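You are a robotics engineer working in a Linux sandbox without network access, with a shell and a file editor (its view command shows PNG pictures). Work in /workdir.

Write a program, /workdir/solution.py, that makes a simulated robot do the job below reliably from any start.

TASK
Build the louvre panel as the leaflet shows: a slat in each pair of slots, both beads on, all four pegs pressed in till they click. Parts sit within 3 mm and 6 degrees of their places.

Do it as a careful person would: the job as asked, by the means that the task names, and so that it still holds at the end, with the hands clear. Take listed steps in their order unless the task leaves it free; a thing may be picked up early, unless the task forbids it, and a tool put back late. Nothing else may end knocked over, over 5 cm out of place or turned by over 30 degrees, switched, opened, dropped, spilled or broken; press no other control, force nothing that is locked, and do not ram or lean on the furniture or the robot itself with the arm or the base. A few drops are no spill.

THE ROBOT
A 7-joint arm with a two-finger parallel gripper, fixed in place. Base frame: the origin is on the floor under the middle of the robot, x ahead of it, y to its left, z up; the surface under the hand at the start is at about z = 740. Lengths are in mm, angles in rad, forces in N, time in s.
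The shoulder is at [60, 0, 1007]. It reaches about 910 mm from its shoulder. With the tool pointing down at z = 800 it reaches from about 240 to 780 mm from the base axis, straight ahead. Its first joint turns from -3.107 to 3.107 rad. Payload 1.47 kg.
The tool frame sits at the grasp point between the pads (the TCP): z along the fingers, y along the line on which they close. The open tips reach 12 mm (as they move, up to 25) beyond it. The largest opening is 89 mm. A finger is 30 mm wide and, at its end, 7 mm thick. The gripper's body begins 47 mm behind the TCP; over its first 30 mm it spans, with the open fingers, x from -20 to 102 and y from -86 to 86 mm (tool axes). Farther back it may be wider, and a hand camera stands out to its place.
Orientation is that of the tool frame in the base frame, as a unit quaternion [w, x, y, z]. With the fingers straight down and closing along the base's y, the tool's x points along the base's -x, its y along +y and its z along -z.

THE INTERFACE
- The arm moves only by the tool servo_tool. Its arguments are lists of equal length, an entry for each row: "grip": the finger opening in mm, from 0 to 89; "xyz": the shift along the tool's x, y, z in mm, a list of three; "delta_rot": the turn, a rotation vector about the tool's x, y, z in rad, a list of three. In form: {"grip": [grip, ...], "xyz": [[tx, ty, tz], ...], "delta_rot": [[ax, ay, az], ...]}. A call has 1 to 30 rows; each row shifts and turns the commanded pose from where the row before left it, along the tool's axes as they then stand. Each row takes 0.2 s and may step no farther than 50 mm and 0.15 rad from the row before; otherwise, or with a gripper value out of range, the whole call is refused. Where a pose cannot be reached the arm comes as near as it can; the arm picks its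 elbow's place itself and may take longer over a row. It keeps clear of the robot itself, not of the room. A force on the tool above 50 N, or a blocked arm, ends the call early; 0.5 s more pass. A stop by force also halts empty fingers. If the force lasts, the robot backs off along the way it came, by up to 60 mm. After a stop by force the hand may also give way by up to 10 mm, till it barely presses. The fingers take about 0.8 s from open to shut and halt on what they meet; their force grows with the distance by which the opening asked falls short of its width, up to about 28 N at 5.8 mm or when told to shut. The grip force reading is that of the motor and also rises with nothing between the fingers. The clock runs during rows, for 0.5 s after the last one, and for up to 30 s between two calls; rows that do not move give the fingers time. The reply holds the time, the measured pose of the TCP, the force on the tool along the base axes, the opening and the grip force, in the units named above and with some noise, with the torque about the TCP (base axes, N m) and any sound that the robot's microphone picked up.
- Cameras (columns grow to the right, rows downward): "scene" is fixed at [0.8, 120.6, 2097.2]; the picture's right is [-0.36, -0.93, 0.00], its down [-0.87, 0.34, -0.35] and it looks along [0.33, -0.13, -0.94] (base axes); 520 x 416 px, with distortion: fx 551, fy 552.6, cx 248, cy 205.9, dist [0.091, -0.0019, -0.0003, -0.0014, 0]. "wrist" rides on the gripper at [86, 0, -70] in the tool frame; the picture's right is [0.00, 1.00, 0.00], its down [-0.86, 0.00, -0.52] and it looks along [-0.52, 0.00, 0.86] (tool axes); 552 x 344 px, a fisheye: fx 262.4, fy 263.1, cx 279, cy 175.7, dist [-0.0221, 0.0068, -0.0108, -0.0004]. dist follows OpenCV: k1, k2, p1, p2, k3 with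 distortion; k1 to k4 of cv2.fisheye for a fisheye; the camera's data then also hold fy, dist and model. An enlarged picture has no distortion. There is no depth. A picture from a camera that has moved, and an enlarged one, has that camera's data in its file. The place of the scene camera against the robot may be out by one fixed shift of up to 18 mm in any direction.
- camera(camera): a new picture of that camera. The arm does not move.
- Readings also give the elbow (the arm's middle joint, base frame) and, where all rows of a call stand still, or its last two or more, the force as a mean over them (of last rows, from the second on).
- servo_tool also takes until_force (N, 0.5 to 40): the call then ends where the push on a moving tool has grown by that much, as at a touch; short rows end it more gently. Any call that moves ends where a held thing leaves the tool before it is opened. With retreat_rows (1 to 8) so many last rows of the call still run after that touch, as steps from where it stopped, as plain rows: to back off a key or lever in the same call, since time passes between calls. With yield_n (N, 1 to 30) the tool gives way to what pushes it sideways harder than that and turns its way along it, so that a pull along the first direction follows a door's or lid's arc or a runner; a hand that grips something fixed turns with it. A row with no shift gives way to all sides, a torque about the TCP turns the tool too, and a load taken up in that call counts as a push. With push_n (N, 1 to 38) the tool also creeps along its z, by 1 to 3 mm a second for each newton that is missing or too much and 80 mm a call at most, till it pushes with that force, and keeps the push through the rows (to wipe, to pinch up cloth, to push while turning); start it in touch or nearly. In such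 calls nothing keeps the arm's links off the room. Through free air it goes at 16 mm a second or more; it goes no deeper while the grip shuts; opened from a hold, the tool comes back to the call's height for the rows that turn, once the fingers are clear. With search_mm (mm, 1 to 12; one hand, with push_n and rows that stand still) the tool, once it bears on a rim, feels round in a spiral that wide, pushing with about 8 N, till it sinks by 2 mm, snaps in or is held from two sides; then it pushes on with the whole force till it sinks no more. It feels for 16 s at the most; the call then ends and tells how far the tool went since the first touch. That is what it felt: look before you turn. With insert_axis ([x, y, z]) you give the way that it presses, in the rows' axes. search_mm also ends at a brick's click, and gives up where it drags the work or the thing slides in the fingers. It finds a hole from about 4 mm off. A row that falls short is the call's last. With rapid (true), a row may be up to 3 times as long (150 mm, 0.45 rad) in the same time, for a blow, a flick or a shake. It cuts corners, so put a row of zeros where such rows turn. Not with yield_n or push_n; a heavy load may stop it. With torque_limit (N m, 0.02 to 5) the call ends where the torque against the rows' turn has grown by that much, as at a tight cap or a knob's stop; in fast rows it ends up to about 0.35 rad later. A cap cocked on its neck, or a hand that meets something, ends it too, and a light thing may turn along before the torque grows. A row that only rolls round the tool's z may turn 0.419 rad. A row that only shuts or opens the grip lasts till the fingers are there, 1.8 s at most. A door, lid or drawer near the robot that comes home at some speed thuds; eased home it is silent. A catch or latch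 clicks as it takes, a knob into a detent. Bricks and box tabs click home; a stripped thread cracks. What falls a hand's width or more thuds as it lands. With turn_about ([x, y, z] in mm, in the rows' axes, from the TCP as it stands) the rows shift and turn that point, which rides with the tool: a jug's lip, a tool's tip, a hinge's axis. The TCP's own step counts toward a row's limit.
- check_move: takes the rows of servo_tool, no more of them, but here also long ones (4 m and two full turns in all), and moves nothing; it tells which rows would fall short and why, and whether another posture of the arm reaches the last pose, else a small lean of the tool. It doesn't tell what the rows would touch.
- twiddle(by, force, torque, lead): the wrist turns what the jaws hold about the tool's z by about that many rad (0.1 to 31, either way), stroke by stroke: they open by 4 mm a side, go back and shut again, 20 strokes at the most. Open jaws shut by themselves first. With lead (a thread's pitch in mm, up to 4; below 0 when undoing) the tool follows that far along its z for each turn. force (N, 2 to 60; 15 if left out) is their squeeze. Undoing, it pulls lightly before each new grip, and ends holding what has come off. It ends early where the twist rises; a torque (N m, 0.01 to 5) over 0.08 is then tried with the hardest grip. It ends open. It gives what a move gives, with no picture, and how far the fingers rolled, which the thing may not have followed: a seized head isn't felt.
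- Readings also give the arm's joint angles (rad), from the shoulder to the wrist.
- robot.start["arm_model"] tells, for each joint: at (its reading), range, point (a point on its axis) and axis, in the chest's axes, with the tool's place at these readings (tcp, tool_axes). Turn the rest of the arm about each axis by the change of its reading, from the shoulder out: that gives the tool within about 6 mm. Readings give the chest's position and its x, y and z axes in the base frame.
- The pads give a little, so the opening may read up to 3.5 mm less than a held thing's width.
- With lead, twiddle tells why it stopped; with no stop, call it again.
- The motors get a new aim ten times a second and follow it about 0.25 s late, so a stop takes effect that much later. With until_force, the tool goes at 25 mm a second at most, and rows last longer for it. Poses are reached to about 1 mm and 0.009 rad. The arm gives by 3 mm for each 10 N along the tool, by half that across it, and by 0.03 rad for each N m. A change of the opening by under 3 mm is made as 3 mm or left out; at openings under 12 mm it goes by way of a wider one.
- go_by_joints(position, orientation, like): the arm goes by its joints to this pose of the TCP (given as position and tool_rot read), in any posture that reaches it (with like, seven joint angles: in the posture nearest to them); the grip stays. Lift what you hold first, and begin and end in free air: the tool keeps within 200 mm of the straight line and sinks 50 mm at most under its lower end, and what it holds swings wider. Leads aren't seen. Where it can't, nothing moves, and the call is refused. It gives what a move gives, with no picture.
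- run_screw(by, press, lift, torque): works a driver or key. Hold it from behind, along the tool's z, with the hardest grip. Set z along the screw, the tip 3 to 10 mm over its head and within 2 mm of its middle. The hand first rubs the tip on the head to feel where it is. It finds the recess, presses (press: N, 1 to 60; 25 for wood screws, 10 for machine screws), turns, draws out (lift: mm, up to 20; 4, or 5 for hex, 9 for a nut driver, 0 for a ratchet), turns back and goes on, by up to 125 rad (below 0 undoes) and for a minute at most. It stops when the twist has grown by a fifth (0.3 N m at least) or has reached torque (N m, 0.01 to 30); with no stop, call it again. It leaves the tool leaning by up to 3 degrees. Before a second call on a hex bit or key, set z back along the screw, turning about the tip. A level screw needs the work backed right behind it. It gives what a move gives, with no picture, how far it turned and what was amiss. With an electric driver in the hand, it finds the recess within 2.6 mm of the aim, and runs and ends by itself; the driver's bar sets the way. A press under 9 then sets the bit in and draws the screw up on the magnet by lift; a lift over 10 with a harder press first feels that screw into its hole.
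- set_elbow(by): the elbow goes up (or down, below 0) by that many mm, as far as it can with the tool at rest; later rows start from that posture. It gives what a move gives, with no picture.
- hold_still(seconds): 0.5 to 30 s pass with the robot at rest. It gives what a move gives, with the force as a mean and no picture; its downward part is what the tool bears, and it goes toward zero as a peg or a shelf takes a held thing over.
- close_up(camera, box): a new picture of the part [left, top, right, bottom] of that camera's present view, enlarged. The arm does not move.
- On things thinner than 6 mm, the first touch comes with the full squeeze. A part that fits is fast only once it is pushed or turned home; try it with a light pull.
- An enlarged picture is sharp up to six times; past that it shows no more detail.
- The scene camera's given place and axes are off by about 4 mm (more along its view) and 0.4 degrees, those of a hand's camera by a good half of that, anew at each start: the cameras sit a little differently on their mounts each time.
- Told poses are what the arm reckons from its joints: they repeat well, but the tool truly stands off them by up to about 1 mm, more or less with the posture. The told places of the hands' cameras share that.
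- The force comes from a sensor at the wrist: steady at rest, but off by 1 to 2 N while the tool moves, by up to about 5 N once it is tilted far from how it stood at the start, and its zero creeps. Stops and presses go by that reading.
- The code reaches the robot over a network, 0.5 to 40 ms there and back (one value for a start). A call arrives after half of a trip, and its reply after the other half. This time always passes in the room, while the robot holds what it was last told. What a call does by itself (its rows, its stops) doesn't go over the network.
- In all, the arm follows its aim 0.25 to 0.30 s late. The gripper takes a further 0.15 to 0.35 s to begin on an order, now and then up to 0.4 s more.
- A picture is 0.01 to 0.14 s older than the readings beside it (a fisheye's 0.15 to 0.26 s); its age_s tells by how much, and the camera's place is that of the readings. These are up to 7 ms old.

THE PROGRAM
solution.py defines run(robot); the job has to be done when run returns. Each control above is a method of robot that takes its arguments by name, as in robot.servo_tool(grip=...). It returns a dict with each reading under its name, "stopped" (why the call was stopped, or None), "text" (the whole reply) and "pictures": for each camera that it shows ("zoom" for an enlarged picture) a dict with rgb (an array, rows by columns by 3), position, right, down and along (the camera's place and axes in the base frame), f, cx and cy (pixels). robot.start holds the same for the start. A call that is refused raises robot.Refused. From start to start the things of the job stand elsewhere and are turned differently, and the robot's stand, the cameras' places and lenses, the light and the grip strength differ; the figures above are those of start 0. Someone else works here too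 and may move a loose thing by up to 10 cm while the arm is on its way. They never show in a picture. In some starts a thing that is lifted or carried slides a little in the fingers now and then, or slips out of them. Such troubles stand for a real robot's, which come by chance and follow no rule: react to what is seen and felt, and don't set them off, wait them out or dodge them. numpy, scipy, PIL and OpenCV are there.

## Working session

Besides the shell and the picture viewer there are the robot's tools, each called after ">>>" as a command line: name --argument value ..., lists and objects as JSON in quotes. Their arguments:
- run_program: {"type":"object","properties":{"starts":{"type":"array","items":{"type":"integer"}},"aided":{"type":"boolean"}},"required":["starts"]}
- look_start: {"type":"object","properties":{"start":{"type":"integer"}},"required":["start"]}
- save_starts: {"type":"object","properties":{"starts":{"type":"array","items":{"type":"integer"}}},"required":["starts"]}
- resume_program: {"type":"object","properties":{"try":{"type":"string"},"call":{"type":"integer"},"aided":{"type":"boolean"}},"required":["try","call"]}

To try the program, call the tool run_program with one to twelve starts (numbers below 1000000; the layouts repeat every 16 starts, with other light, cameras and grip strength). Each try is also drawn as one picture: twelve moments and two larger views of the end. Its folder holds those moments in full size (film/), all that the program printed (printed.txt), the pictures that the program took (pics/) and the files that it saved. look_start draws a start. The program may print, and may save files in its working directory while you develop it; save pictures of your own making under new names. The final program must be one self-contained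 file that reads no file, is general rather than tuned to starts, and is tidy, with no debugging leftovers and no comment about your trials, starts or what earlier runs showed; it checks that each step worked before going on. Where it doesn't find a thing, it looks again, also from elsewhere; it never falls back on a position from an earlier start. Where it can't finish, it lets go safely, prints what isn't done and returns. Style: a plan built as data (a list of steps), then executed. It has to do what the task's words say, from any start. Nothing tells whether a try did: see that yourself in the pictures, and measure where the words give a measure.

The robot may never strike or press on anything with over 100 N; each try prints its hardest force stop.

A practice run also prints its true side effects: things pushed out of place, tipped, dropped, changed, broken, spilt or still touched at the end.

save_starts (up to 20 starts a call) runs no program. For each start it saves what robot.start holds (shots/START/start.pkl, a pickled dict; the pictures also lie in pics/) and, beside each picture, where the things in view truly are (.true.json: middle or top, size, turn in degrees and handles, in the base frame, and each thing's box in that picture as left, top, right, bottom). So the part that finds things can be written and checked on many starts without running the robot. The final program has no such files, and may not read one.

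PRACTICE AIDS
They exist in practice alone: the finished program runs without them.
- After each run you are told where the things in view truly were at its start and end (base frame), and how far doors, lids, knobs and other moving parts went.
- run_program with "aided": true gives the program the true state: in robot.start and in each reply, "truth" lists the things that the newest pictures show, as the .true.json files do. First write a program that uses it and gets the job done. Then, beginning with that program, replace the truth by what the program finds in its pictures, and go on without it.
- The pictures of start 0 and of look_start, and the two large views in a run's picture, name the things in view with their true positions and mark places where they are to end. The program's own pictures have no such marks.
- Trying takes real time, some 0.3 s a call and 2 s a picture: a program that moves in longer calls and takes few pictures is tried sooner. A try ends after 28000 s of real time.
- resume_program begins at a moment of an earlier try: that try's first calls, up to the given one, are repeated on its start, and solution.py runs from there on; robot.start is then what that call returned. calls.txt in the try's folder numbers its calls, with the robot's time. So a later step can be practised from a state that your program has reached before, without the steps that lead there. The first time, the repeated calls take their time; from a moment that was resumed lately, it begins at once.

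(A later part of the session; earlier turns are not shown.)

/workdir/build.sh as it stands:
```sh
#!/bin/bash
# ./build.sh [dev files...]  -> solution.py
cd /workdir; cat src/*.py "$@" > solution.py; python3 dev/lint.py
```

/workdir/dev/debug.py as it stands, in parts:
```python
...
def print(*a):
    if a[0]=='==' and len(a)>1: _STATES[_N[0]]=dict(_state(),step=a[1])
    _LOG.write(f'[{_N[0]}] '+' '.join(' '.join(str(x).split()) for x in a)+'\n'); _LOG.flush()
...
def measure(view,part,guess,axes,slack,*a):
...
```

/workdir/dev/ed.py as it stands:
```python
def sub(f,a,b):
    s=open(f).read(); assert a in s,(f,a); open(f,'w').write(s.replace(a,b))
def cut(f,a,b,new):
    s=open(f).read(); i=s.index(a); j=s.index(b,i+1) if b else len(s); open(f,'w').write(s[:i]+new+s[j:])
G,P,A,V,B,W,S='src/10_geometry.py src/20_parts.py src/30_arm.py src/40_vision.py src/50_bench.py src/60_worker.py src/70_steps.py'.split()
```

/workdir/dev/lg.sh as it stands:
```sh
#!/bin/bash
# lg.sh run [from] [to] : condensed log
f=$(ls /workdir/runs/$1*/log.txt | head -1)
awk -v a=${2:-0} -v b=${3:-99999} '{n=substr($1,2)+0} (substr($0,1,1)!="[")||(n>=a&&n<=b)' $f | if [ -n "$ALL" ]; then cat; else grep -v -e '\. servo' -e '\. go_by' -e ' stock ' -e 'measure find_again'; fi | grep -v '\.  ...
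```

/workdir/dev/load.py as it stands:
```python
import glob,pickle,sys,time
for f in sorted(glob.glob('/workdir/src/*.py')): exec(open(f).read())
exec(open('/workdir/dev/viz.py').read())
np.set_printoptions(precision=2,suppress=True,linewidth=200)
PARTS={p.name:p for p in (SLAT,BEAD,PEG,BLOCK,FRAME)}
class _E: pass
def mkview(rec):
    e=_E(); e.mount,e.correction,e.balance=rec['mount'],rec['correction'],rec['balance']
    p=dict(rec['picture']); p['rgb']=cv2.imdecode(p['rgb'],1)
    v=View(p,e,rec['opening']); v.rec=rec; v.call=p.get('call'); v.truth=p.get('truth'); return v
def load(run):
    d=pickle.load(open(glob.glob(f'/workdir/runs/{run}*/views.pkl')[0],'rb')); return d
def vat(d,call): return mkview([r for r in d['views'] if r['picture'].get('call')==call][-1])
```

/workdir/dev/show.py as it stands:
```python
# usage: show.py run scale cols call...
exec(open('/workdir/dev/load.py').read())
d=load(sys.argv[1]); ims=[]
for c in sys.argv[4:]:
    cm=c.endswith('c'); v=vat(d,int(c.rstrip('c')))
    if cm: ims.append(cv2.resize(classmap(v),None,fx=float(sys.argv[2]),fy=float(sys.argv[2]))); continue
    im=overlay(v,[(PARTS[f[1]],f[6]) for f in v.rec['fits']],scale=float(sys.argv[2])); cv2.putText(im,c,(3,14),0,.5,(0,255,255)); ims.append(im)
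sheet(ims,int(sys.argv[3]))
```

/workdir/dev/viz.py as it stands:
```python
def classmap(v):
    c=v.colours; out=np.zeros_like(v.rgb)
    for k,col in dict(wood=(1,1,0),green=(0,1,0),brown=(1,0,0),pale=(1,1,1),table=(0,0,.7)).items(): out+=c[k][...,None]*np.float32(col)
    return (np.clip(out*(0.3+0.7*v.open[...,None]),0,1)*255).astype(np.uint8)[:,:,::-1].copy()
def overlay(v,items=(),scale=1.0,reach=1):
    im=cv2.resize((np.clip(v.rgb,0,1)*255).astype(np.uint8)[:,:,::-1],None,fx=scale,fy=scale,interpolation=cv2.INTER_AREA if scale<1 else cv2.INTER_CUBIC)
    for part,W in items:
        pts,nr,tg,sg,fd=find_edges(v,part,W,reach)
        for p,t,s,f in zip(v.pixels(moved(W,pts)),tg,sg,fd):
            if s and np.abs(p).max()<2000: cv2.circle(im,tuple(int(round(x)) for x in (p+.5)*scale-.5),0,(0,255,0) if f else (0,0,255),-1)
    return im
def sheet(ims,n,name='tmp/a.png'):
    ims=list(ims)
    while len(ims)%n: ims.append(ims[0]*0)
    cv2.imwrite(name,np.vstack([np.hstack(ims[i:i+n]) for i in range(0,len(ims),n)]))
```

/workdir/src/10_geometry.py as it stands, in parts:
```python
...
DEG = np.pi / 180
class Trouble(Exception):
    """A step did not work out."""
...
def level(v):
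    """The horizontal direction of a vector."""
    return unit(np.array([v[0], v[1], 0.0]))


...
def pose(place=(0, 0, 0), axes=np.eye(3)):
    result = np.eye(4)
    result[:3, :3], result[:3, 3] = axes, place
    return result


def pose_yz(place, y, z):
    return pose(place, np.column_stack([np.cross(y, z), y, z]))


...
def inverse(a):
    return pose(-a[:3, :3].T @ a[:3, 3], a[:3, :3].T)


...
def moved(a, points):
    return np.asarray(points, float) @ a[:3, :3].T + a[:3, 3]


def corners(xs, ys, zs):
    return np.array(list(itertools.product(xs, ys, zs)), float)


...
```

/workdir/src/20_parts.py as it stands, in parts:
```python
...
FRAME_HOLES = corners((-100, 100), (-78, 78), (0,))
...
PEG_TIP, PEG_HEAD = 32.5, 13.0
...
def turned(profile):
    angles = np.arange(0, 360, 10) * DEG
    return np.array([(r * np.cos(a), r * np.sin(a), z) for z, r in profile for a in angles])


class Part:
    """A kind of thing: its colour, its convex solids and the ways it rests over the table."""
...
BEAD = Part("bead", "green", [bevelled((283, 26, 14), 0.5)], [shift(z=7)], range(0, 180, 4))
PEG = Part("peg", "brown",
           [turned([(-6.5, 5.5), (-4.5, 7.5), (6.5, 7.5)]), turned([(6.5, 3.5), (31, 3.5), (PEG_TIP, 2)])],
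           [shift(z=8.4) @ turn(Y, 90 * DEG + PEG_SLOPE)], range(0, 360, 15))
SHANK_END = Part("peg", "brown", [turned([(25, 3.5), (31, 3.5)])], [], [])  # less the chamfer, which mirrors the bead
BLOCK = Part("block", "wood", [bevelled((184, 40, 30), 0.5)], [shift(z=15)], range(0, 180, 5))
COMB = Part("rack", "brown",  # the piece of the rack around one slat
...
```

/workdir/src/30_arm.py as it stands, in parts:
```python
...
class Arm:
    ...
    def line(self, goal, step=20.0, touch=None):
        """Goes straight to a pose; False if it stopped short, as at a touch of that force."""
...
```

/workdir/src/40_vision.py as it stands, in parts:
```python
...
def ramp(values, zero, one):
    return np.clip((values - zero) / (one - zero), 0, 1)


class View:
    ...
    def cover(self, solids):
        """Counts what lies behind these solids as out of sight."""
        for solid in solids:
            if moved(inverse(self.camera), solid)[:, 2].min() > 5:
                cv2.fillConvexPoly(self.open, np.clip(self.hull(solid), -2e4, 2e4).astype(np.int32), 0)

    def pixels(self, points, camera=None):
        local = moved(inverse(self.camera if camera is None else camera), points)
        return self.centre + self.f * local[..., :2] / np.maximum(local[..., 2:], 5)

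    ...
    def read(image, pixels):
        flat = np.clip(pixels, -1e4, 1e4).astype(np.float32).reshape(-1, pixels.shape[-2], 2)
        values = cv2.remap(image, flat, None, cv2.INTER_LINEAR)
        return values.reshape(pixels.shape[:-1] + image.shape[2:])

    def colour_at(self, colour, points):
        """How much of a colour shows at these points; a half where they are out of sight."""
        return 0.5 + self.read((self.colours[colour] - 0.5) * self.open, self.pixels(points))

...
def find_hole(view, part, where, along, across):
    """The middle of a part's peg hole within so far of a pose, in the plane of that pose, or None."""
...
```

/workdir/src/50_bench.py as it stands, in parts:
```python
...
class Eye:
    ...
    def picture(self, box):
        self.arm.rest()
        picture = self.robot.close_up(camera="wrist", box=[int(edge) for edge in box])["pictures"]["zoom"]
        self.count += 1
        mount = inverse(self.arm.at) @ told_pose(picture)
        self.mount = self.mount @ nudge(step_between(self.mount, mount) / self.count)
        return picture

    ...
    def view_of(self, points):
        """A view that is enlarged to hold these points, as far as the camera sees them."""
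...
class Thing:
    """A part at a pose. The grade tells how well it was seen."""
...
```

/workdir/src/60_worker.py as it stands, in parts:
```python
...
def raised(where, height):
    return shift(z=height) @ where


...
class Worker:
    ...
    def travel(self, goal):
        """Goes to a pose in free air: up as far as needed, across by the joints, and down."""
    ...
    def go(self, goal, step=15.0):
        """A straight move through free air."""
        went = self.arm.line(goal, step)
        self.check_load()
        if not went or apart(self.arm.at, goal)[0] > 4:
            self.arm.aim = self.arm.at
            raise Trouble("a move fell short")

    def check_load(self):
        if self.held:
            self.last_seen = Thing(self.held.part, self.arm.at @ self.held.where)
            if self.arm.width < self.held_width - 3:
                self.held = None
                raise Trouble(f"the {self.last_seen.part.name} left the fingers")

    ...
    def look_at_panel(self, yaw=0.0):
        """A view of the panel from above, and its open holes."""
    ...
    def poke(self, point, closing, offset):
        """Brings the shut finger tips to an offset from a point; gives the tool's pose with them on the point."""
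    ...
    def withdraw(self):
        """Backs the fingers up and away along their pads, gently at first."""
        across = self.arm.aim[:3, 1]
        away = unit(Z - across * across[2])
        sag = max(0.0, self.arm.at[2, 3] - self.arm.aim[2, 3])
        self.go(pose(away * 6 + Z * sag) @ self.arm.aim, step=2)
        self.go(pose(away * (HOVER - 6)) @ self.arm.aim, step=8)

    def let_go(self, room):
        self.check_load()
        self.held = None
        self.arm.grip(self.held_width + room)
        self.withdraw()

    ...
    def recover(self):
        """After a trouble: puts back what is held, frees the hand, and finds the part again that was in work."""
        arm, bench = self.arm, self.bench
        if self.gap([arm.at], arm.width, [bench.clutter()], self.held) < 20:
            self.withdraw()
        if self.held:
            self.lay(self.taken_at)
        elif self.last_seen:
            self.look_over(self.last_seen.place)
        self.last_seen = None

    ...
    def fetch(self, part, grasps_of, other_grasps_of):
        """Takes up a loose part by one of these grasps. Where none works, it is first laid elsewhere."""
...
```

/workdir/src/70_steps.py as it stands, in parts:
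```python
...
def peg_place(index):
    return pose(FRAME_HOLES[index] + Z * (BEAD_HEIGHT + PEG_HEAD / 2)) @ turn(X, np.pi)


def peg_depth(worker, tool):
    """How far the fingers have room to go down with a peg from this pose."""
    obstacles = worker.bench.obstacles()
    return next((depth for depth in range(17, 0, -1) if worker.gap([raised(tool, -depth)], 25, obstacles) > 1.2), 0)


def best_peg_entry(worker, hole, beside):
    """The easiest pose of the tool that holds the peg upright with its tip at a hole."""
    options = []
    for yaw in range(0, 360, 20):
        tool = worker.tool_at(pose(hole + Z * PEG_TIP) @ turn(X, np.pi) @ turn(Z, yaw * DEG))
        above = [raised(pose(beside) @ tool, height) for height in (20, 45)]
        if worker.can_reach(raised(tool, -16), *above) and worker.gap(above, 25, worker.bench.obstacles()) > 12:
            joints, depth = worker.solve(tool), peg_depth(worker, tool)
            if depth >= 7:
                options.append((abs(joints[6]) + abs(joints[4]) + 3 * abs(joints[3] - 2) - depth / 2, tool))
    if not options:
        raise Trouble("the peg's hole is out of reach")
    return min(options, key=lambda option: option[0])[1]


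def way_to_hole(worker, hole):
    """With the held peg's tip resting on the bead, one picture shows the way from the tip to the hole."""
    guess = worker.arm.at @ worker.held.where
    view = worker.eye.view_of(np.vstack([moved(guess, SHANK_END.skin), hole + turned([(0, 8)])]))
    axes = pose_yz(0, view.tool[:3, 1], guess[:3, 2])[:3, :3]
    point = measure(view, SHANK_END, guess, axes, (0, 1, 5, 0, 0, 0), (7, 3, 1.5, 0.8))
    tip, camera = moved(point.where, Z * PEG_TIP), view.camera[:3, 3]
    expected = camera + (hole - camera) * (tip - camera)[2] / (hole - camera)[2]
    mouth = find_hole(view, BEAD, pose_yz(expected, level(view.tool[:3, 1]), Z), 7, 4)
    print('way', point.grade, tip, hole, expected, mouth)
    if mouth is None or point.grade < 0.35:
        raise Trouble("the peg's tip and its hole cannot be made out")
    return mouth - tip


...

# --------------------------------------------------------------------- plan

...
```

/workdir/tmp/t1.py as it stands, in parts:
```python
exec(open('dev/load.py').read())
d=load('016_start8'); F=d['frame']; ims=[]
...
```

>>> resume_program --try "020_start0" --call 338 --aided true

```text
start 0: the program ran to its end; ended at 824 s after 234 calls; force stops 0; side effects: none; picture: runs/022_start0/film.png
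truly, at the start (base frame, mm): louvre slat middle [516.0, 378.0, 763.0], turned -95.0 degrees; louvre slat middle [513.0, 346.0, 763.0], turned -95.0 degrees; louvre slat middle [510.0, 314.0, 763.0], turned -95.0 degrees; louvre slat middle [508.0, 282.0, 763.0], turned -95.0 degrees; louvre slat middle [505.0, 251.0, 763.0], turned -95.0 degrees; louvre slat middle [503.0, 219.0, 763.0], turned -95.0 degrees; louvre slat middle [500.0, 187.0, 763.0], turned -95.0 degrees; louvre bead middle [451.0, -290.0, 747.0], turned 175.0 degrees; louvre bead middle [530.0, -359.0, 747.0], turned 169.0 degrees; bead peg middle [347.0, -382.0, 746.0], turned -169.0 degrees; bead peg middle [324.0, -448.0, 746.0], turned 101.0 degrees; bead peg middle [332.0, -172.0, 746.0], turned 150.0 degrees; bead peg middle [633.0, -222.0, 746.0], turned 92.0 degrees; louvre frame middle [480.0, -51.0, 759.0], turned -95.0 degrees; leaflet middle [811.0, 56.0, 873.0], turned -91.0 degrees
truly, at the end (base frame, mm): louvre slat middle [486.0, 21.0, 759.0], turned -95.0 degrees; louvre slat middle [490.0, 57.0, 759.0], turned -95.0 degrees; louvre slat middle [483.0, -15.0, 759.0], turned 85.0 degrees; louvre slat middle [474.0, -123.0, 759.0], turned 85.0 degrees; louvre slat middle [480.0, -51.0, 759.0], turned -95.0 degrees; louvre slat middle [477.0, -87.0, 759.0], turned -95.0 degrees; louvre slat middle [470.0, -158.0, 759.0], turned -95.0 degrees; louvre bead middle [406.0, -44.0, 782.0], turned 85.0 degrees; louvre bead middle [553.0, -58.0, 782.0], turned -95.0 degrees; bead peg middle [566.0, 42.0, 782.0], turned 18.0 degrees; bead peg middle [411.0, 55.0, 782.0], turned 17.0 degrees; bead peg middle [393.0, -144.0, 782.0], turned -5.0 degrees; bead peg middle [548.0, -157.0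, 782.0], turned 15.0 degrees; louvre frame middle [480.0, -51.0, 759.0], turned -95.0 degrees; leaflet middle [811.0, 56.0, 873.0], turned -91.0 degrees
```

```bash
cd /workdir && N=70 dev/lg.sh 022; c=$(grep 'measure way' runs/022*/log.txt | sed 's/\[\([0-9]*\)\].*/\1/' | head -6); python3 dev/show.py 022 0.6 3 $c
```

```text
[339] . camer t None None F None w None   {'taken': ''}
[339] == fit peg 1
[342] follow [-0.38 -0.79] 0.19 [(0, [-0.4, -1.0]), (1, [0.3, -0.0]), (2, [-0.5, -0.1]), (3, [0.1, 0.5])]
[362] measure way_to_hole peg grade 0.76 [-0. 0.62 -1.14] [ 0. -0. -0.] true-fit [-1.3 -0.4 13.8] tilt 1
[362] way 0.7555555555555555 [413.3 44.53 790.3 ] [411.19 56.92 789.82] [412.28 56.81 790.3 ] [411.98 55.62 790.3 ]
[366] stray [ 0.12 -0.19 0. ] [ 0.12 -0.09 1.6 ]
[367] peg in 11 [ 0.32 -0.29 -1.7 ] [0.4 0.4 0.6]
[372] measure way_to_hole peg grade 0.76 [ 0. 0.93 -1.1 ] [0. 0. 0.] true-fit [-0.9 -0.8 13.7] tilt 1
[372] way 0.7555555555555555 [413.84 43.28 790.22] [411.19 56.92 789.82] [412.13 56.82 790.22] [411.84 55.64 790.22]
[376] stray [ 1.11 -0.35 0. ] [0.01 0.35 1. ]
[377] peg in 11 [ 0.71 -0.35 -9.9 ] [ 0.4 -0.5 4.1]
[384] follow [0.14 0.24] 0.04 [(1, [0.2, -0.2]), (2, [-0.6, -0.2]), (3, [0.1, 0.3])]
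[384] peg brown [0.99 1. 1. 1. 1. 1. 1. ]
[387] peg top 14.87995239553311
[397] press [-0.08 -0.28 -1.12] [-0.9 -0.8 10. ] 1
[399] == fit peg 2
[403] follow [-0.06 0.01] -0.01 [(1, [0.2, -0.2]), (2, [-0.5, -0.2]), (3, [0.0, 0.3])]
[443] measure way_to_hole peg grade 0.51 [ 0. -0.36 -1.08] [ 0. 0. -0.] true-fit [-0.6 0.4 13.7] tilt 1
[443] way 0.5111111111111111 [563.63 28.43 790.15] [567.32 40. 789.82] [568.05 39.92 790.15] [568.15 41.23 790.15]
[447] stray [0.28 0.4 0. ] [-0.12 -0.9 2.1 ]
[448] peg in 16 [ 0.08 -0.2 -14.9 ] [-0.5 0.6 3.3]
[455] follow [0.11 0.55] -0.30 [(2, [0.0, -0.3]), (3, [-0.0, 0.1])]
[455] peg brown [1. 1. 1. 1. 1. 1. 1.]
[458] peg top 9.979952395533132
[466] press [-1.91 0.17 -1.52] [-1.7 0.4 9.5] 2
[468] == fit peg 3
[472] follow [-0.32 0.17] -0.01 [(2, [0.0, -0.4]), (3, [-0.0, 0.2])]
[491] measure way_to_hole peg grade 0.44 [-0. 0.27 -0.77] [ 0. -0. 0.] true-fit [-0.9 -0.3 13.7] tilt 0
[491] way 0.4444444444444444 [ 395.72 -130.46 790.21] [ 391.54 -142.08 789.82] [ 392.38 -142.31 790.21] [ 393.52 -143.68 790.21]
[495] stray [-0.2 -0.18 0. ] [-0.1 -0.18 0.8 ]
[496] peg in 11 [ 0.7 -0.78 -9.6 ] [-0.1 0.3 3.1]
[503] follow [0.09 0.16] 0.03 [(3, [0.0, 0.0])]
[503] peg brown [0.55 0.67 0.86 0.99 1. 1. 1. ]
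[506] peg top 15.579952395533155
[516] press [-0.23 0.23 -2.02] [-1.9 1.1 10.8] 3
[518] == fit peg 4
[522] follow [0.13 0.1 ] -0.00 [(3, [0.0, 0.0])]
[542] measure way_to_hole peg grade 0.55 [ 0. 0.68 -0. ] [-0. 0. 0.] true-fit [-1.1 -0.3 13.4] tilt 0
[542] way 0.5454545454545454 [ 544.17 -171.27 789.95] [ 547.29 -159.23 789.82] [ 547.75 -159.28 789.95] [ 550.79 -158.53 789.95]
[546] stray [ 0.98 -0.14 0. ] [-0.02 0.36 1.9 ]
[547] peg in 16 [ -0.22 0.46 -13.7 ] [0.5 0.6 4.2]
[554] follow [0. 0.] 0.00 []
[554] peg brown [1. 1. 1. 1. 1. 1. 1.]
[557] peg top 10.87995239553311
[566] press [-0.89 -0.37 -1.82] [-3.7 -0.2 11.2] 4
[572] follow [0. 0.] 0.00 []
[572] == all done
[572] frame (array([480.56, -51.39, 775.82]), np.float64(-96.20521334925783)) cpu 7.749973509
```

View /workdir/tmp/a.png

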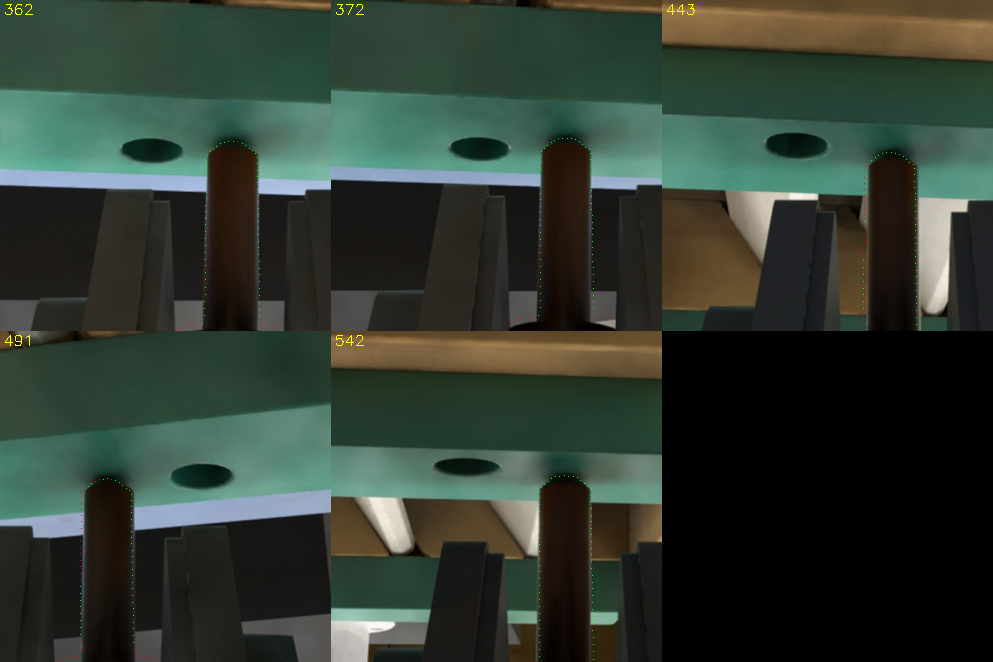

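```bash
cd /workdir && python3 - <<'EOF'
exec(open('dev/ed.py').read())
cut(P,'SHANK_END = ','BLOCK = Part','''SHANK = Part("peg", "brown", [turned([(6.5, 3.5), (31, 3.5)])], [], [])  # less the chamfer, which mirrors the bead
''')
cut(S,'def way_to_hole(','# --------------------------------------------------------------------- plan','''def sight_hole(worker, hole):
    """Finds the held peg's tip, which rests on the bead, and the hole beside it in one picture."""
    guess = worker.arm.at @ worker.held.where
    guess = raised(guess, hole[2] - moved(guess, Z * PEG_TIP)[2])
    view = worker.eye.view_of(np.vstack([moved(guess, SHANK.skin), hole + turned([(0, 8)])]))
    view.cover([moved(guess, turned([(0, 6), (24, 6)]))])
    axes = pose_yz(0, level(view.tool[:3, 1]), Z)[:3, :3]
    shank = measure(view, SHANK, guess, axes, (0, 1, 4, 0, 0, 0), (5, 3, 1.5, 0.8))
    tip, camera = moved(shank.where, Z * PEG_TIP), view.camera[:3, 3]
    expected = camera + (hole - camera) * (tip - camera)[2] / (hole - camera)[2]
    mouth = find_hole(view, BEAD, pose(expected, axes), 8, 4)
    print('way', shank.grade, tip, hole, expected, mouth)
    if mouth is None or shank.grade < 0.3:
        raise Trouble("the peg's tip and its hole cannot be made out")
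    worker.held = Thing(PEG, inverse(view.tool) @ shank.where)
    return mouth


def set_peg(worker, index):
    """Rests a peg's tip on the bead beside its hole, sees how far off the hole is, and stands the peg in it."""
    arm, bench = worker.arm, worker.bench

    def tip_at(tool):
        return moved(tool @ worker.held.where, Z * PEG_TIP)

    looks = (worker.look_at_panel(yaw * DEG)[1] for yaw in (0, 35, -35))
    hole = next((holes[index] for holes in looks if index in holes), None)
    if hole is None:
        raise Trouble("the peg's hole is not to be seen")
    worker.fetch(PEG, peg_grasps, peg_shifting_grasps)
    along, inward = bench.frame[:3, 0], -bench.frame[:3, 1] * np.sign(FRAME_HOLES[index, 1])
    tool = best_peg_entry(worker, hole)
    beside = pose(3 * inward - 12 * along * np.sign(along @ tool[:3, 0])) @ tool
    worker.travel(raised(tool, 20))
    for _ in range(3):
        worker.go(raised(beside, 10), step=4)
        if arm.line(raised(beside, -8), step=0.7, touch=2.5):
            raise Trouble("the peg's tip does not meet the bead")
        worker.check_load()
        mouth = sight_hole(worker, hole)
        tool = pose(mouth - tip_at(arm.aim)) @ arm.aim
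        for stop in (raised(arm.aim, 9), raised(tool, 9), raised(tool, 3)):
            worker.go(stop, step=3)
        print('stray', tip_at(arm.at) - mouth)
        tool = pose((mouth - tip_at(arm.at)) * [0.7, 0.7, 0]) @ tool
        worker.go(raised(tool, 1.5))
        for touch in (6, 12):
            went = arm.line(raised(tool, -peg_depth(worker, tool)), step=1, touch=touch)
            worker.check_load()
            depth = (mouth - tip_at(arm.at))[2]
            print('peg in', peg_depth(worker, tool), tip_at(arm.at) - mouth, arm.force)
            if went or not 0.9 < depth < 6:
                break
        if depth > 4:
            return worker.let_go(10)
        worker.go(raised(tool, 10), step=3)
    raise Trouble("the peg does not enter its hole")


def peg_is_home(worker, index):
    """Sees the peg stand in its hole, and presses it down till it clicks."""
    arm, bench, place = worker.arm, worker.bench, peg_place(index)
    bench.built.pop(("peg", index), None)
    view, holes = worker.look_at_panel()
    top = moved(bench.frame @ place, -Z * PEG_HEAD / 2)
    print('peg brown', view.colour_at("brown", top + corners((0,), (0,), range(-4, 9, 2))))
    if index in holes or view.colour_at("brown", top + corners((0,), (0,), range(-4, 9, 2))).mean() < 0.4:
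        return False
    bench.built["peg", index] = Thing(PEG, raised(place, 22))
    tool = worker.poke(top, np.cross(top - arm.kinematics.shoulder, Z), Z * 36)
    idle, clicks = arm.force, arm.clicks
    arm.line(raised(tool, -2), step=2, touch=3)
    print('peg top', arm.at[2, 3] - tool[2, 3])
    while arm.clicks == clicks and arm.force[2] - idle[2] < 38 and arm.aim[2, 3] > tool[2, 3] - 24:
        ease = np.clip(0.12 * (arm.force - idle) + 0.4 * (top - arm.at[:3, 3]), -1, 1) * [1, 1, 0]
        if not arm.line(pose(ease - 2.2 * Z) @ arm.aim, step=1.2):
            break
    print('press', arm.at[:3, 3] - tool[:3, 3], arm.force - idle, arm.clicks)
    is_home = arm.clicks > clicks or abs(arm.at[2, 3] - tool[2, 3] + 1.5) < 1.5
    if is_home:
        bench.built["peg", index] = Thing(PEG, place)
    worker.withdraw()
    return is_home


''')
sub(S,'def best_peg_entry(worker, hole, beside):','def best_peg_entry(worker, hole):')
sub(S,'above = [raised(pose(beside) @ tool, height) for height in (20, 45)]','above = [raised(tool, 20), raised(tool, 45)]')
sub(W,'''        elif self.last_seen:
            self.look_over''','''        elif self.last_seen:
            self.look_over''')
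s=open('dev/load.py').read()
EOF
./build.sh dev/debug.py
cat > tmp/t.py <<'EOF'
exec(open('/workdir/dev/load.py').read())
d=load('022')
rs=[r for r in d['views'] if any(f[0]=='way_to_hole' for f in r['fits'])]
holes=[[411.19,56.92,789.82]]*2+[[567.32,40,789.82],[391.54,-142.08,789.82],[547.29,-159.23,789.82]]
class O: pass
for r,h in zip(rs,holes):
  for dx in (0,6,-6):
    v=mkview(r); f=r['fits'][0]; w=O(); w.arm=O(); w.eye=O(); w.arm.at=v.tool; w.held=Thing(PEG,inverse(v.tool)@pose(level(v.tool[:3,0])*dx)@f[2]); w.eye.view_of=lambda p:v
    try: m=sight_hole(w,np.array(h)); print('    ',dx,m-moved(v.tool@w.held.where,Z*32.5))
    except Trouble as e: print(e)
EOF
python3 tmp/t.py | cut -c1-60
```

```text
way 0.9565217391304348 [413.3   44.57 790.29] [411.19  56.92
     0 [-1.33 11.06  0.  ]
way 0.559493670886076 [419.3   44.77 792.97] [411.19  56.92 
     6 [-1.17 10.28 -0.  ]
way 1.0 [407.3   44.52 787.62] [411.19  56.92 789.82] [406.1
     -6 [-1.46 11.68 -0.  ]
way 0.8260869565217391 [413.84  43.5  790.19] [411.19  56.92
     0 [-2.06 12.22 -0.  ]
way 0.559493670886076 [419.84  43.59 792.8 ] [411.19  56.92 
     6 [-1.95 11.5  -0.  ]
way 1.0 [407.84  43.4  787.58] [411.19  56.92 789.82] [405.9
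     -6 [-2.13 12.94 -0.  ]
way 0.6956521739130435 [563.64  28.41 790.2 ] [567.32  40.  
     0 [ 4.42 12.82 -0.  ]
way 0.5164556962025316 [569.64  27.06 792.8 ] [567.32  40.  
     6 [ 4.13 13.48  0.  ]
way 0.6551724137931034 [557.64  28.32 787.55] [567.32  40.  
     -6 [ 4.56 13.62  0.  ]
way 0.33670886075949363 [ 395.68 -130.56  792.71] [ 391.54 -
     0 [  3.22 -14.56  -0.  ]
way 0.38734177215189874 [ 401.49 -132.15  792.73] [ 391.54 -
     6 [ -2.54 -12.98  -0.  ]
way 0.3012658227848101 [ 390.03 -128.54  792.72] [ 391.54 -1
     -6 [  8.88 -16.58  -0.  ]
way 0.75 [ 544.17 -171.26  789.95] [ 547.29 -159.23  789.82]
     0 [ 6.63 12.76  0.  ]
way 0.6190476190476191 [ 550.18 -170.47  791.52] [ 547.29 -1
     6 [ 6.19 11.25  0.  ]
way 0.9642857142857143 [ 538.17 -171.04  788.37] [ 547.29 -1
     -6 [ 7.   13.21 -0.  ]
```

```bash
cd /workdir && cat > tmp/t2.py <<'EOF'
exec(open('/workdir/dev/load.py').read())
d=load('022'); ims=[]
rs=[r for r in d['views'] if any(f[0]=='way_to_hole' for f in r['fits'])]
for r in rs[1:]:
    v=mkview(r); w=r['fits'][0][6]; p=v.pixels(moved(w,Z*29)).astype(int); sl=np.s_[p[1]-80:p[1]+80,p[0]-110:p[0]+110]
    crop=v.rgb[sl]
    g=(crop[...,0]-crop[...,1])/(crop[...,1]+crop[...,0]+0.05)
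    for im in (np.clip(crop**0.6,0,1),np.dstack([np.clip(1.5*g+0.5,0,1)]*3),np.dstack([v.colours['brown'][sl]]*3)):
        ims.append(cv2.resize((im[...,::-1]*255).astype(np.uint8),None,fx=1.3,fy=1.3))
sheet(ims,3)
EOF
python3 tmp/t2.py
```

```text
(no output)
```

View /workdir/tmp/a.png

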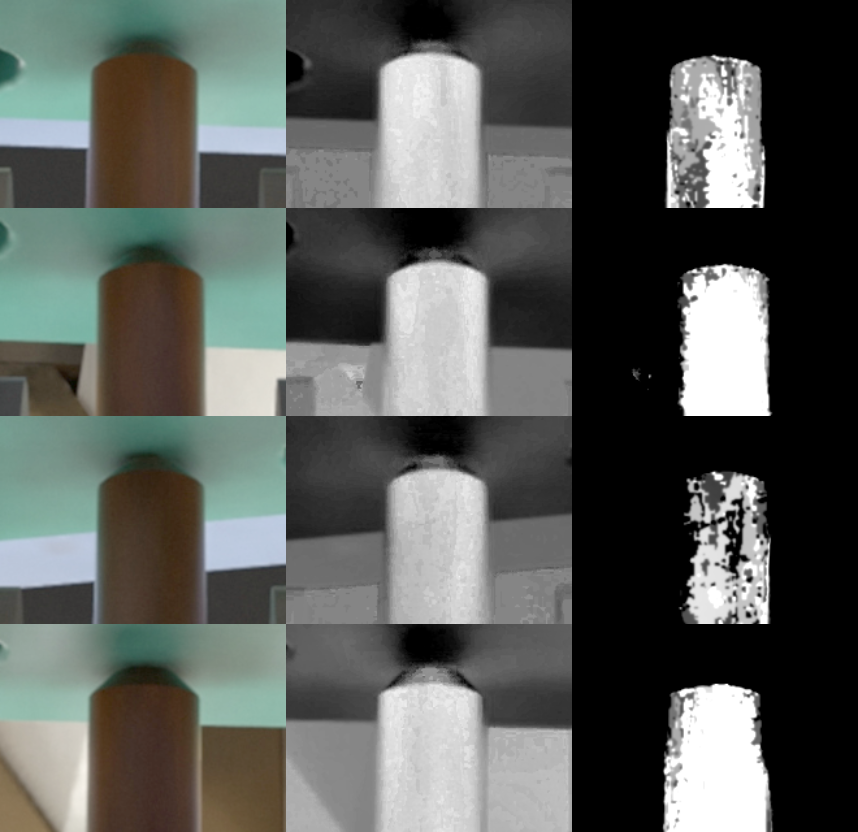

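```bash
cd /workdir && python3 - <<'EOF'
exec(open('dev/ed.py').read())
sub(S,'''    view.cover([moved(guess, turned([(0, 6), (24, 6)]))])
''','''    red, green, _ = cv2.split(cv2.GaussianBlur(view.rgb, (0, 0), 0.8))
    view.colours["brown"] = ramp((red - green) / (red + green + 0.05), 0.03, 0.2)  # the bead tints the hue
    view.cover([moved(guess, turned([(0, 6), (23, 6)]))])
''')
EOF
./build.sh dev/debug.py; python3 tmp/t.py | cut -c1-50 | paste - -
```

```text
way 0.9615384615384616 [413.3   44.47 790.21] [411	     0 [-1.51 11.19 -0.  ]
way 0.9139240506329114 [419.3   44.53 792.87] [411	     6 [-1.39 10.55 -0.  ]
way 0.96875 [407.3   44.49 787.54] [411.19  56.92 	     -6 [-1.64 11.74 -0.  ]
way 0.9615384615384616 [413.84  43.34 790.15] [411	     0 [-2.14 12.39 -0.  ]
way 0.8 [419.84  43.42 792.78] [411.19  56.92 789.	     6 [-1.99 11.68 -0.  ]
way 0.96875 [407.84  43.35 787.51] [411.19  56.92 	     -6 [-2.3  13.02 -0.  ]
way 1.0 [563.64  27.96 790.16] [567.32  40.   789.	     0 [ 4.32 13.28  0.  ]
way 0.9139240506329114 [569.64  27.89 792.81] [567	     6 [ 4.15 12.65 -0.  ]
way 1.0 [557.64  28.09 787.51] [567.32  40.   789.	     -6 [ 4.46 13.87 -0.  ]
way 0.6923076923076923 [ 395.65 -130.64  790.1 ] [	     0 [ -2.39 -12.98  -0.  ]
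way 0.7 [ 401.31 -132.63  792.75] [ 391.54 -142.08	     6 [ -2.34 -12.52  -0.  ]
way 0.96875 [ 389.97 -128.7   787.41] [ 391.54 -14	the peg's tip and its hole cannot be made out
way 1.0 [ 544.17 -171.26  789.94] [ 547.29 -159.23	     0 [ 6.61 12.77 -0.  ]
way 0.7083333333333334 [ 550.18 -170.9   791.52] [	     6 [ 6.17 11.69  0.  ]
way 1.0 [ 538.17 -171.03  788.34] [ 547.29 -159.23	     -6 [ 6.9  13.21  0.  ]
```

>>> run_program --starts '[1,2,4,5,6,7,10,12]' --aided true

```text
start 1: the program ran to its end; ended at 694 s after 447 calls; force stops 0; side effects: none; picture: runs/023_start1/film.png
truly, at the start (base frame, mm): louvre slat middle [429.0, 523.0, 763.0], turned -84.0 degrees; louvre slat middle [432.0, 491.0, 763.0], turned -84.0 degrees; louvre slat middle [436.0, 459.0, 763.0], turned -84.0 degrees; louvre slat middle [439.0, 427.0, 763.0], turned -84.0 degrees; louvre slat middle [443.0, 395.0, 763.0], turned -84.0 degrees; louvre slat middle [447.0, 364.0, 763.0], turned -84.0 degrees; louvre slat middle [450.0, 332.0, 763.0], turned -84.0 degrees; louvre bead middle [536.0, -147.0, 747.0], turned -178.0 degrees; louvre bead middle [461.0, -222.0, 747.0], turned 4.0 degrees; bead peg middle [594.0, -353.0, 746.0], turned -76.0 degrees; bead peg middle [365.0, -18.0, 746.0], turned 146.0 degrees; bead peg middle [704.0, -219.0, 746.0], turned 64.0 degrees; bead peg middle [438.0, -373.0, 746.0], turned 163.0 degrees; louvre frame middle [477.0, 94.0, 759.0], turned -84.0 degrees; leaflet middle [800.0, 98.0, 873.0], turned -79.0 degrees
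truly, at the end (base frame, mm): louvre slat middle [481.0, 59.0, 759.0], turned -84.0 degrees; louvre slat middle [477.0, 95.0, 759.0], turned -84.0 degrees; louvre slat middle [484.0, 23.0, 759.0], turned -84.0 degrees; louvre slat middle [489.0, -13.0, 759.0], turned -84.0 degrees; louvre slat middle [469.0, 166.0, 759.0], turned -84.0 degrees; louvre slat middle [465.0, 202.0, 759.0], turned -84.0 degrees; louvre slat middle [473.0, 130.0, 759.0], turned -84.0 degrees; louvre bead middle [550.0, 103.0, 782.0], turned -84.0 degrees; louvre bead middle [403.0, 87.0, 782.0], turned 96.0 degrees; bead peg middle [594.0, -353.0, 746.0], turned -76.0 degrees; bead peg middle [365.0, -18.0, 746.0], turned 146.0 degrees; bead peg middle [704.0, -219.0, 746.0], turned 64.0 degrees; bead peg middle [439.0, -372.0, 746.0], turned 163.0 degrees; louvre frame middle [477.0, 94.0, 759.0], turned -84.0 degrees; leaflet middle [800.0, 98.0, 873.0], turned -79.0 degrees

start 2: the program ran to its end; ended at 1101 s after 719 calls; force stops 0; side effects: none; picture: runs/023_start2/film.png
truly, at the start (base frame, mm): louvre slat middle [528.0, 486.0, 763.0], turned -96.0 degrees; louvre slat middle [524.0, 455.0, 763.0], turned -96.0 degrees; louvre slat middle [521.0, 423.0, 763.0], turned -96.0 degrees; louvre slat middle [517.0, 391.0, 763.0], turned -96.0 degrees; louvre slat middle [514.0, 359.0, 763.0], turned -96.0 degrees; louvre slat middle [510.0, 327.0, 763.0], turned -96.0 degrees; louvre slat middle [507.0, 296.0, 763.0], turned -96.0 degrees; louvre bead middle [448.0, -184.0, 747.0], turned 173.0 degrees; louvre bead middle [457.0, -237.0, 747.0], turned -7.0 degrees; bead peg middle [677.0, -323.0, 746.0], turned -40.0 degrees; bead peg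 middle [594.0, -127.0, 746.0], turned 63.0 degrees; bead peg middle [414.0, -279.0, 746.0], turned 118.0 degrees; louvre frame middle [480.0, 58.0, 759.0], turned -96.0 degrees
truly, at the end (base frame, mm): louvre slat middle [471.0, -12.0, 759.0], turned -96.0 degrees; louvre slat middle [476.0, 23.0, 759.0], turned -96.0 degrees; louvre slat middle [480.0, 59.0, 759.0], turned -96.0 degrees; louvre slat middle [484.0, 95.0, 759.0], turned -96.0 degrees; louvre slat middle [488.0, 131.0, 759.0], turned -96.0 degrees; louvre slat middle [492.0, 166.0, 759.0], turned -96.0 degrees; louvre slat middle [468.0, -48.0, 759.0], turned -96.0 degrees; louvre bead middle [553.0, 51.0, 782.0], turned -96.0 degrees; louvre bead middle [407.0, 67.0, 782.0], turned 84.0 degrees; bead peg middle [391.0, -32.0, 782.0], turned -14.0 degrees; bead peg middle [413.0, 167.0, 782.0], turned 36.0 degrees; bead peg middle [436.0, -170.0, 746.0], turned 92.0 degrees; bead peg middle [568.0, 150.0, 781.0], turned 15.0 degrees; louvre frame middle [480.0, 59.0, 759.0], turned -96.0 degrees; leaflet middle [792.0, 123.0, 873.0], turned -113.0 degrees

start 4: the program ran to its end; ended at 854 s after 562 calls; force stops 0; side effects: none; picture: runs/023_start4/film.png
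truly, at the start (base frame, mm): louvre slat middle [631.0, 464.0, 763.0], turned -91.0 degrees; louvre slat middle [630.0, 432.0, 763.0], turned -91.0 degrees; louvre slat middle [630.0, 400.0, 763.0], turned -91.0 degrees; louvre slat middle [629.0, 368.0, 763.0], turned -91.0 degrees; louvre slat middle [628.0, 336.0, 763.0], turned -91.0 degrees; louvre slat middle [627.0, 304.0, 763.0], turned -91.0 degrees; louvre slat middle [627.0, 272.0, 763.0], turned -91.0 degrees; louvre bead middle [560.0, -199.0, 747.0], turned -12.0 degrees; louvre bead middle [455.0, -421.0, 747.0], turned 88.0 degrees; bead peg middle [721.0, -434.0, 746.0], turned -27.0 degrees; bead peg middle [736.0, -173.0, 746.0], turned -135.0 degrees; bead peg middle [701.0, -291.0, 746.0], turned -110.0 degrees; bead peg middle [451.0, -54.0, 746.0], turned -145.0 degrees; louvre frame middle [621.0, 33.0, 759.0], turned -91.0 degrees
truly, at the end (base frame, mm): louvre slat middle [621.0, -38.0, 759.0], turned -91.0 degrees; louvre slat middle [621.0, -2.0, 759.0], turned -91.0 degrees; louvre slat middle [619.0, -74.0, 759.0], turned -91.0 degrees; louvre slat middle [622.0, 34.0, 759.0], turned -91.0 degrees; louvre slat middle [624.0, 106.0, 759.0], turned -91.0 degrees; louvre slat middle [623.0, 70.0, 759.0], turned -91.0 degrees; louvre slat middle [624.0, 142.0, 759.0], turned -91.0 degrees; louvre bead middle [548.0, 34.0, 782.0], turned 89.0 degrees; louvre bead middle [696.0, 32.0, 782.0], turned -91.0 degrees; bead peg middle [546.0, 135.0, 782.0], turned 115.0 degrees; bead peg middle [736.0, -173.0, 746.0], turned -135.0 degrees; bead peg middle [701.0, -291.0, 746.0], turned -110.0 degrees; bead peg middle [444.0, -107.0, 746.0], turned -174.0 degrees; louvre frame middle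 [622.0, 34.0, 759.0], turned -91.0 degrees; leaflet middle [955.0, -84.0, 873.0], turned -90.0 degrees

start 5: the program ran to its end; ended at 985 s after 690 calls; force stops 0; side effects: none; picture: runs/023_start5/film.png
truly, at the start (base frame, mm): louvre slat middle [472.0, 324.0, 763.0], turned -91.0 degrees; louvre slat middle [471.0, 292.0, 763.0], turned -91.0 degrees; louvre slat middle [470.0, 260.0, 763.0], turned -91.0 degrees; louvre slat middle [469.0, 228.0, 763.0], turned -91.0 degrees; louvre slat middle [469.0, 196.0, 763.0], turned -91.0 degrees; louvre slat middle [468.0, 164.0, 763.0], turned -91.0 degrees; louvre slat middle [467.0, 132.0, 763.0], turned -91.0 degrees; louvre bead middle [395.0, -341.0, 747.0], turned -17.0 degrees; louvre bead middle [439.0, -577.0, 747.0], turned -170.0 degrees; bead peg middle [628.0, -434.0, 746.0], turned -154.0 degrees; bead peg middle [291.0, -95.0, 746.0], turned -180.0 degrees; bead peg middle [666.0, -358.0, 746.0], turned -52.0 degrees; bead peg middle [629.0, -166.0, 746.0], turned 87.0 degrees; louvre frame middle [461.0, -107.0, 759.0], turned -91.0 degrees
truly, at the end (base frame, mm):

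start 6: the program ran to its end; ended at 694 s after 465 calls; force stops 0; side effects: none; picture: runs/023_start6/film.png
truly, at the start (base frame, mm): louvre slat middle [460.0, 403.0, 763.0], turned -90.0 degrees; louvre slat middle [460.0, 371.0, 763.0], turned -90.0 degrees; louvre slat middle [459.0, 339.0, 763.0], turned -90.0 degrees; louvre slat middle [459.0, 307.0, 763.0], turned -90.0 degrees; louvre slat middle [459.0, 275.0, 763.0], turned -90.0 degrees; louvre slat middle [459.0, 243.0, 763.0], turned -90.0 degrees; louvre slat middle [459.0, 211.0, 763.0], turned -90.0 degrees; louvre bead middle [491.0, -261.0, 747.0], turned -177.0 degrees; louvre bead middle [594.0, -448.0, 747.0], turned 69.0 degrees; bead peg middle [320.0, -423.0, 746.0], turned -18.0 degrees; bead peg middle [630.0, -192.0, 746.0], turned 116.0 degrees; bead peg middle [319.0, -492.0, 746.0], turned -169.0 degrees; bead peg middle [475.0, -506.0, 746.0], turned 108.0 degrees; louvre frame middle [459.0, -28.0, 759.0], turned -90.0 degrees; leaflet middle [799.0, -1.0, 873.0], turned -84.0 degrees
truly, at the end (base frame, mm): louvre slat middle [458.0, -100.0, 759.0], turned -90.0 degrees; louvre slat middle [458.0, -136.0, 759.0], turned -90.0 degrees; louvre slat middle [458.0, -64.0, 759.0], turned -90.0 degrees; louvre slat middle [458.0, 8.0, 759.0], turned -90.0 degrees; louvre slat middle [459.0, 44.0, 759.0], turned -90.0 degrees; louvre slat middle [459.0, 80.0, 759.0], turned -90.0 degrees; louvre slat middle [458.0, -28.0, 759.0], turned -90.0 degrees; louvre bead middle [384.0, -27.0, 782.0], turned 90.0 degrees; louvre bead middle [532.0, -28.0, 782.0], turned -90.0 degrees; bead peg middle [320.0, -423.0, 746.0], turned -18.0 degrees; bead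 peg middle [629.0, -192.0, 746.0], turned 115.0 degrees; bead peg middle [319.0, -492.0, 746.0], turned -169.0 degrees; bead peg middle [475.0, -506.0, 746.0], turned 108.0 degrees; louvre frame middle [458.0, -28.0, 759.0], turned -90.0 degrees; leaflet middle [799.0, -1.0, 873.0], turned -84.0 degrees

start 7: the program ran to its end; ended at 631 s after 426 calls; force stops 0; side effects: none; picture: runs/023_start7/film.png
truly, at the start (base frame, mm): louvre slat middle [510.0, 305.0, 763.0], turned -95.0 degrees; louvre slat middle [508.0, 273.0, 763.0], turned -95.0 degrees; louvre slat middle [505.0, 241.0, 763.0], turned -95.0 degrees; louvre slat middle [502.0, 209.0, 763.0], turned -95.0 degrees; louvre slat middle [499.0, 177.0, 763.0], turned -95.0 degrees; louvre slat middle [496.0, 145.0, 763.0], turned -95.0 degrees; louvre slat middle [493.0, 113.0, 763.0], turned -95.0 degrees; louvre bead middle [301.0, -351.0, 747.0], turned 90.0 degrees; louvre bead middle [566.0, -457.0, 747.0], turned 175.0 degrees; bead peg middle [399.0, -400.0, 746.0], turned 41.0 degrees; bead peg middle [546.0, -533.0, 746.0], turned 142.0 degrees; bead peg middle [630.0, -341.0, 746.0], turned -40.0 degrees; bead peg middle [594.0, -554.0, 746.0], turned 102.0 degrees; louvre frame middle [472.0, -125.0, 759.0], turned -95.0 degrees
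truly, at the end (base frame, mm): louvre slat middle [467.0, -195.0, 759.0], turned -95.0 degrees; louvre slat middle [473.0, -124.0, 759.0], turned -95.0 degrees; louvre slat middle [483.0, -16.0, 759.0], turned -95.0 degrees; louvre slat middle [479.0, -52.0, 759.0], turned -95.0 degrees; louvre slat middle [513.0, 78.0, 748.0], turned -95.0 degrees; louvre slat middle [470.0, -160.0, 759.0], turned -95.0 degrees; louvre slat middle [476.0, -88.0, 759.0], turned -95.0 degrees; louvre bead middle [301.0, -351.0, 747.0], turned 90.0 degrees; louvre bead middle [566.0, -457.0, 747.0], turned 175.0 degrees; bead peg middle [399.0, -400.0, 746.0], turned 41.0 degrees; bead peg middle [546.0, -533.0, 746.0], turned 142.0 degrees; bead peg middle [630.0, -341.0, 746.0], turned -40.0 degrees; bead peg middle [594.0, -554.0, 746.0], turned 102.0 degrees; louvre frame middle [473.0, -124.0, 759.0], turned -95.0 degrees; leaflet middle [834.0, -160.0, 873.0], turned -81.0 degrees

start 10: the program ran to its end; ended at 720 s after 475 calls; force stops 0; side effects: none; picture: runs/023_start10/film.png
truly, at the start (base frame, mm): louvre slat middle [533.0, 530.0, 763.0], turned -88.0 degrees; louvre slat middle [534.0, 498.0, 763.0], turned -88.0 degrees; louvre slat middle [535.0, 466.0, 763.0], turned -88.0 degrees; louvre slat middle [537.0, 434.0, 763.0], turned -88.0 degrees; louvre slat middle [538.0, 402.0, 763.0], turned -88.0 degrees; louvre slat middle [539.0, 370.0, 763.0], turned -88.0 degrees; louvre slat middle [541.0, 338.0, 763.0], turned -88.0 degrees; louvre bead middle [400.0, 28.0, 747.0], turned -99.0 degrees; louvre bead middle [489.0, -194.0, 747.0], turned 161.0 degrees; bead peg middle [645.0, -340.0, 746.0], turned -103.0 degrees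; bead peg middle [661.0, -267.0, 746.0], turned -175.0 degrees; bead peg middle [512.0, -393.0, 746.0], turned -102.0 degrees; bead peg middle [708.0, -19.0, 746.0], turned -21.0 degrees; louvre frame middle [550.0, 99.0, 759.0], turned -88.0 degrees; leaflet middle [850.0, 128.0, 873.0], turned -87.0 degrees
truly, at the end (base frame, mm): louvre slat middle [553.0, 28.0, 759.0], turned -88.0 degrees; louvre slat middle [551.0, 64.0, 759.0], turned -88.0 degrees; louvre slat middle [550.0, 100.0, 759.0], turned -88.0 degrees; louvre slat middle [547.0, 172.0, 759.0], turned -88.0 degrees; louvre slat middle [548.0, 136.0, 759.0], turned -88.0 degrees; louvre slat middle [546.0, 208.0, 759.0], turned -88.0 degrees; louvre slat middle [554.0, -8.0, 759.0], turned -88.0 degrees; louvre bead middle [623.0, 104.0, 782.0], turned -88.0 degrees; louvre bead middle [476.0, 97.0, 782.0], turned 92.0 degrees; bead peg middle [645.0, -340.0, 746.0], turned -103.0 degrees; bead peg middle [623.0, -223.0, 746.0], turned -173.0 degrees; bead peg middle [512.0, -393.0, 746.0], turned -102.0 degrees; bead peg middle [708.0, -19.0, 746.0], turned -21.0 degrees; louvre frame middle [550.0, 100.0, 759.0], turned -88.0 degrees; leaflet middle [850.0, 128.0, 873.0], turned -87.0 degrees

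start 12: the program ran to its end; ended at 716 s after 449 calls; force stops 0; side effects: none; picture: runs/023_start12/film.png
truly, at the start (base frame, mm): louvre slat middle [477.0, 489.0, 763.0], turned -93.0 degrees; louvre slat middle [475.0, 457.0, 763.0], turned -93.0 degrees; louvre slat middle [474.0, 425.0, 763.0], turned -93.0 degrees; louvre slat middle [472.0, 394.0, 763.0], turned -93.0 degrees; louvre slat middle [470.0, 362.0, 763.0], turned -93.0 degrees; louvre slat middle [468.0, 330.0, 763.0], turned -93.0 degrees; louvre slat middle [466.0, 298.0, 763.0], turned -93.0 degrees; louvre bead middle [382.0, -174.0, 747.0], turned -176.0 degrees; louvre bead middle [713.0, -293.0, 747.0], turned 122.0 degrees; bead peg middle [528.0, -449.0, 746.0], turned -88.0 degrees; bead peg middle [361.0, -235.0, 746.0], turned 60.0 degrees; bead peg middle [289.0, -251.0, 746.0], turned 178.0 degrees; bead peg middle [575.0, -42.0, 746.0], turned -170.0 degrees; louvre frame middle [453.0, 59.0, 759.0], turned -93.0 degrees
truly, at the end (base frame, mm): louvre slat middle [450.0, 24.0, 759.0], turned -93.0 degrees; louvre slat middle [454.0, 60.0, 759.0], turned -93.0 degrees; louvre slat middle [455.0, 96.0, 759.0], turned -93.0 degrees; louvre slat middle [457.0, 132.0, 759.0], turned -93.0 degrees; louvre slat middle [459.0, 168.0, 759.0], turned -93.0 degrees; louvre slat middle [449.0, -12.0, 759.0], turned -93.0 degrees; louvre slat middle [447.0, -48.0, 759.0], turned -93.0 degrees; louvre bead middle [379.0, 64.0, 782.0], turned 87.0 degrees; louvre bead middle [527.0, 56.0, 782.0], turned -93.0 degrees; bead peg middle [528.0, -449.0, 746.0], turned -88.0 degrees; bead peg middle [361.0, -235.0, 746.0], turned 60.0 degrees; bead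 peg middle [287.0, -254.0, 746.0], turned -125.0 degrees; bead peg middle [575.0, -42.0, 746.0], turned -170.0 degrees; louvre frame middle [453.0, 60.0, 759.0], turned -93.0 degrees; leaflet middle [775.0, 128.0, 873.0], turned -77.0 degrees
```

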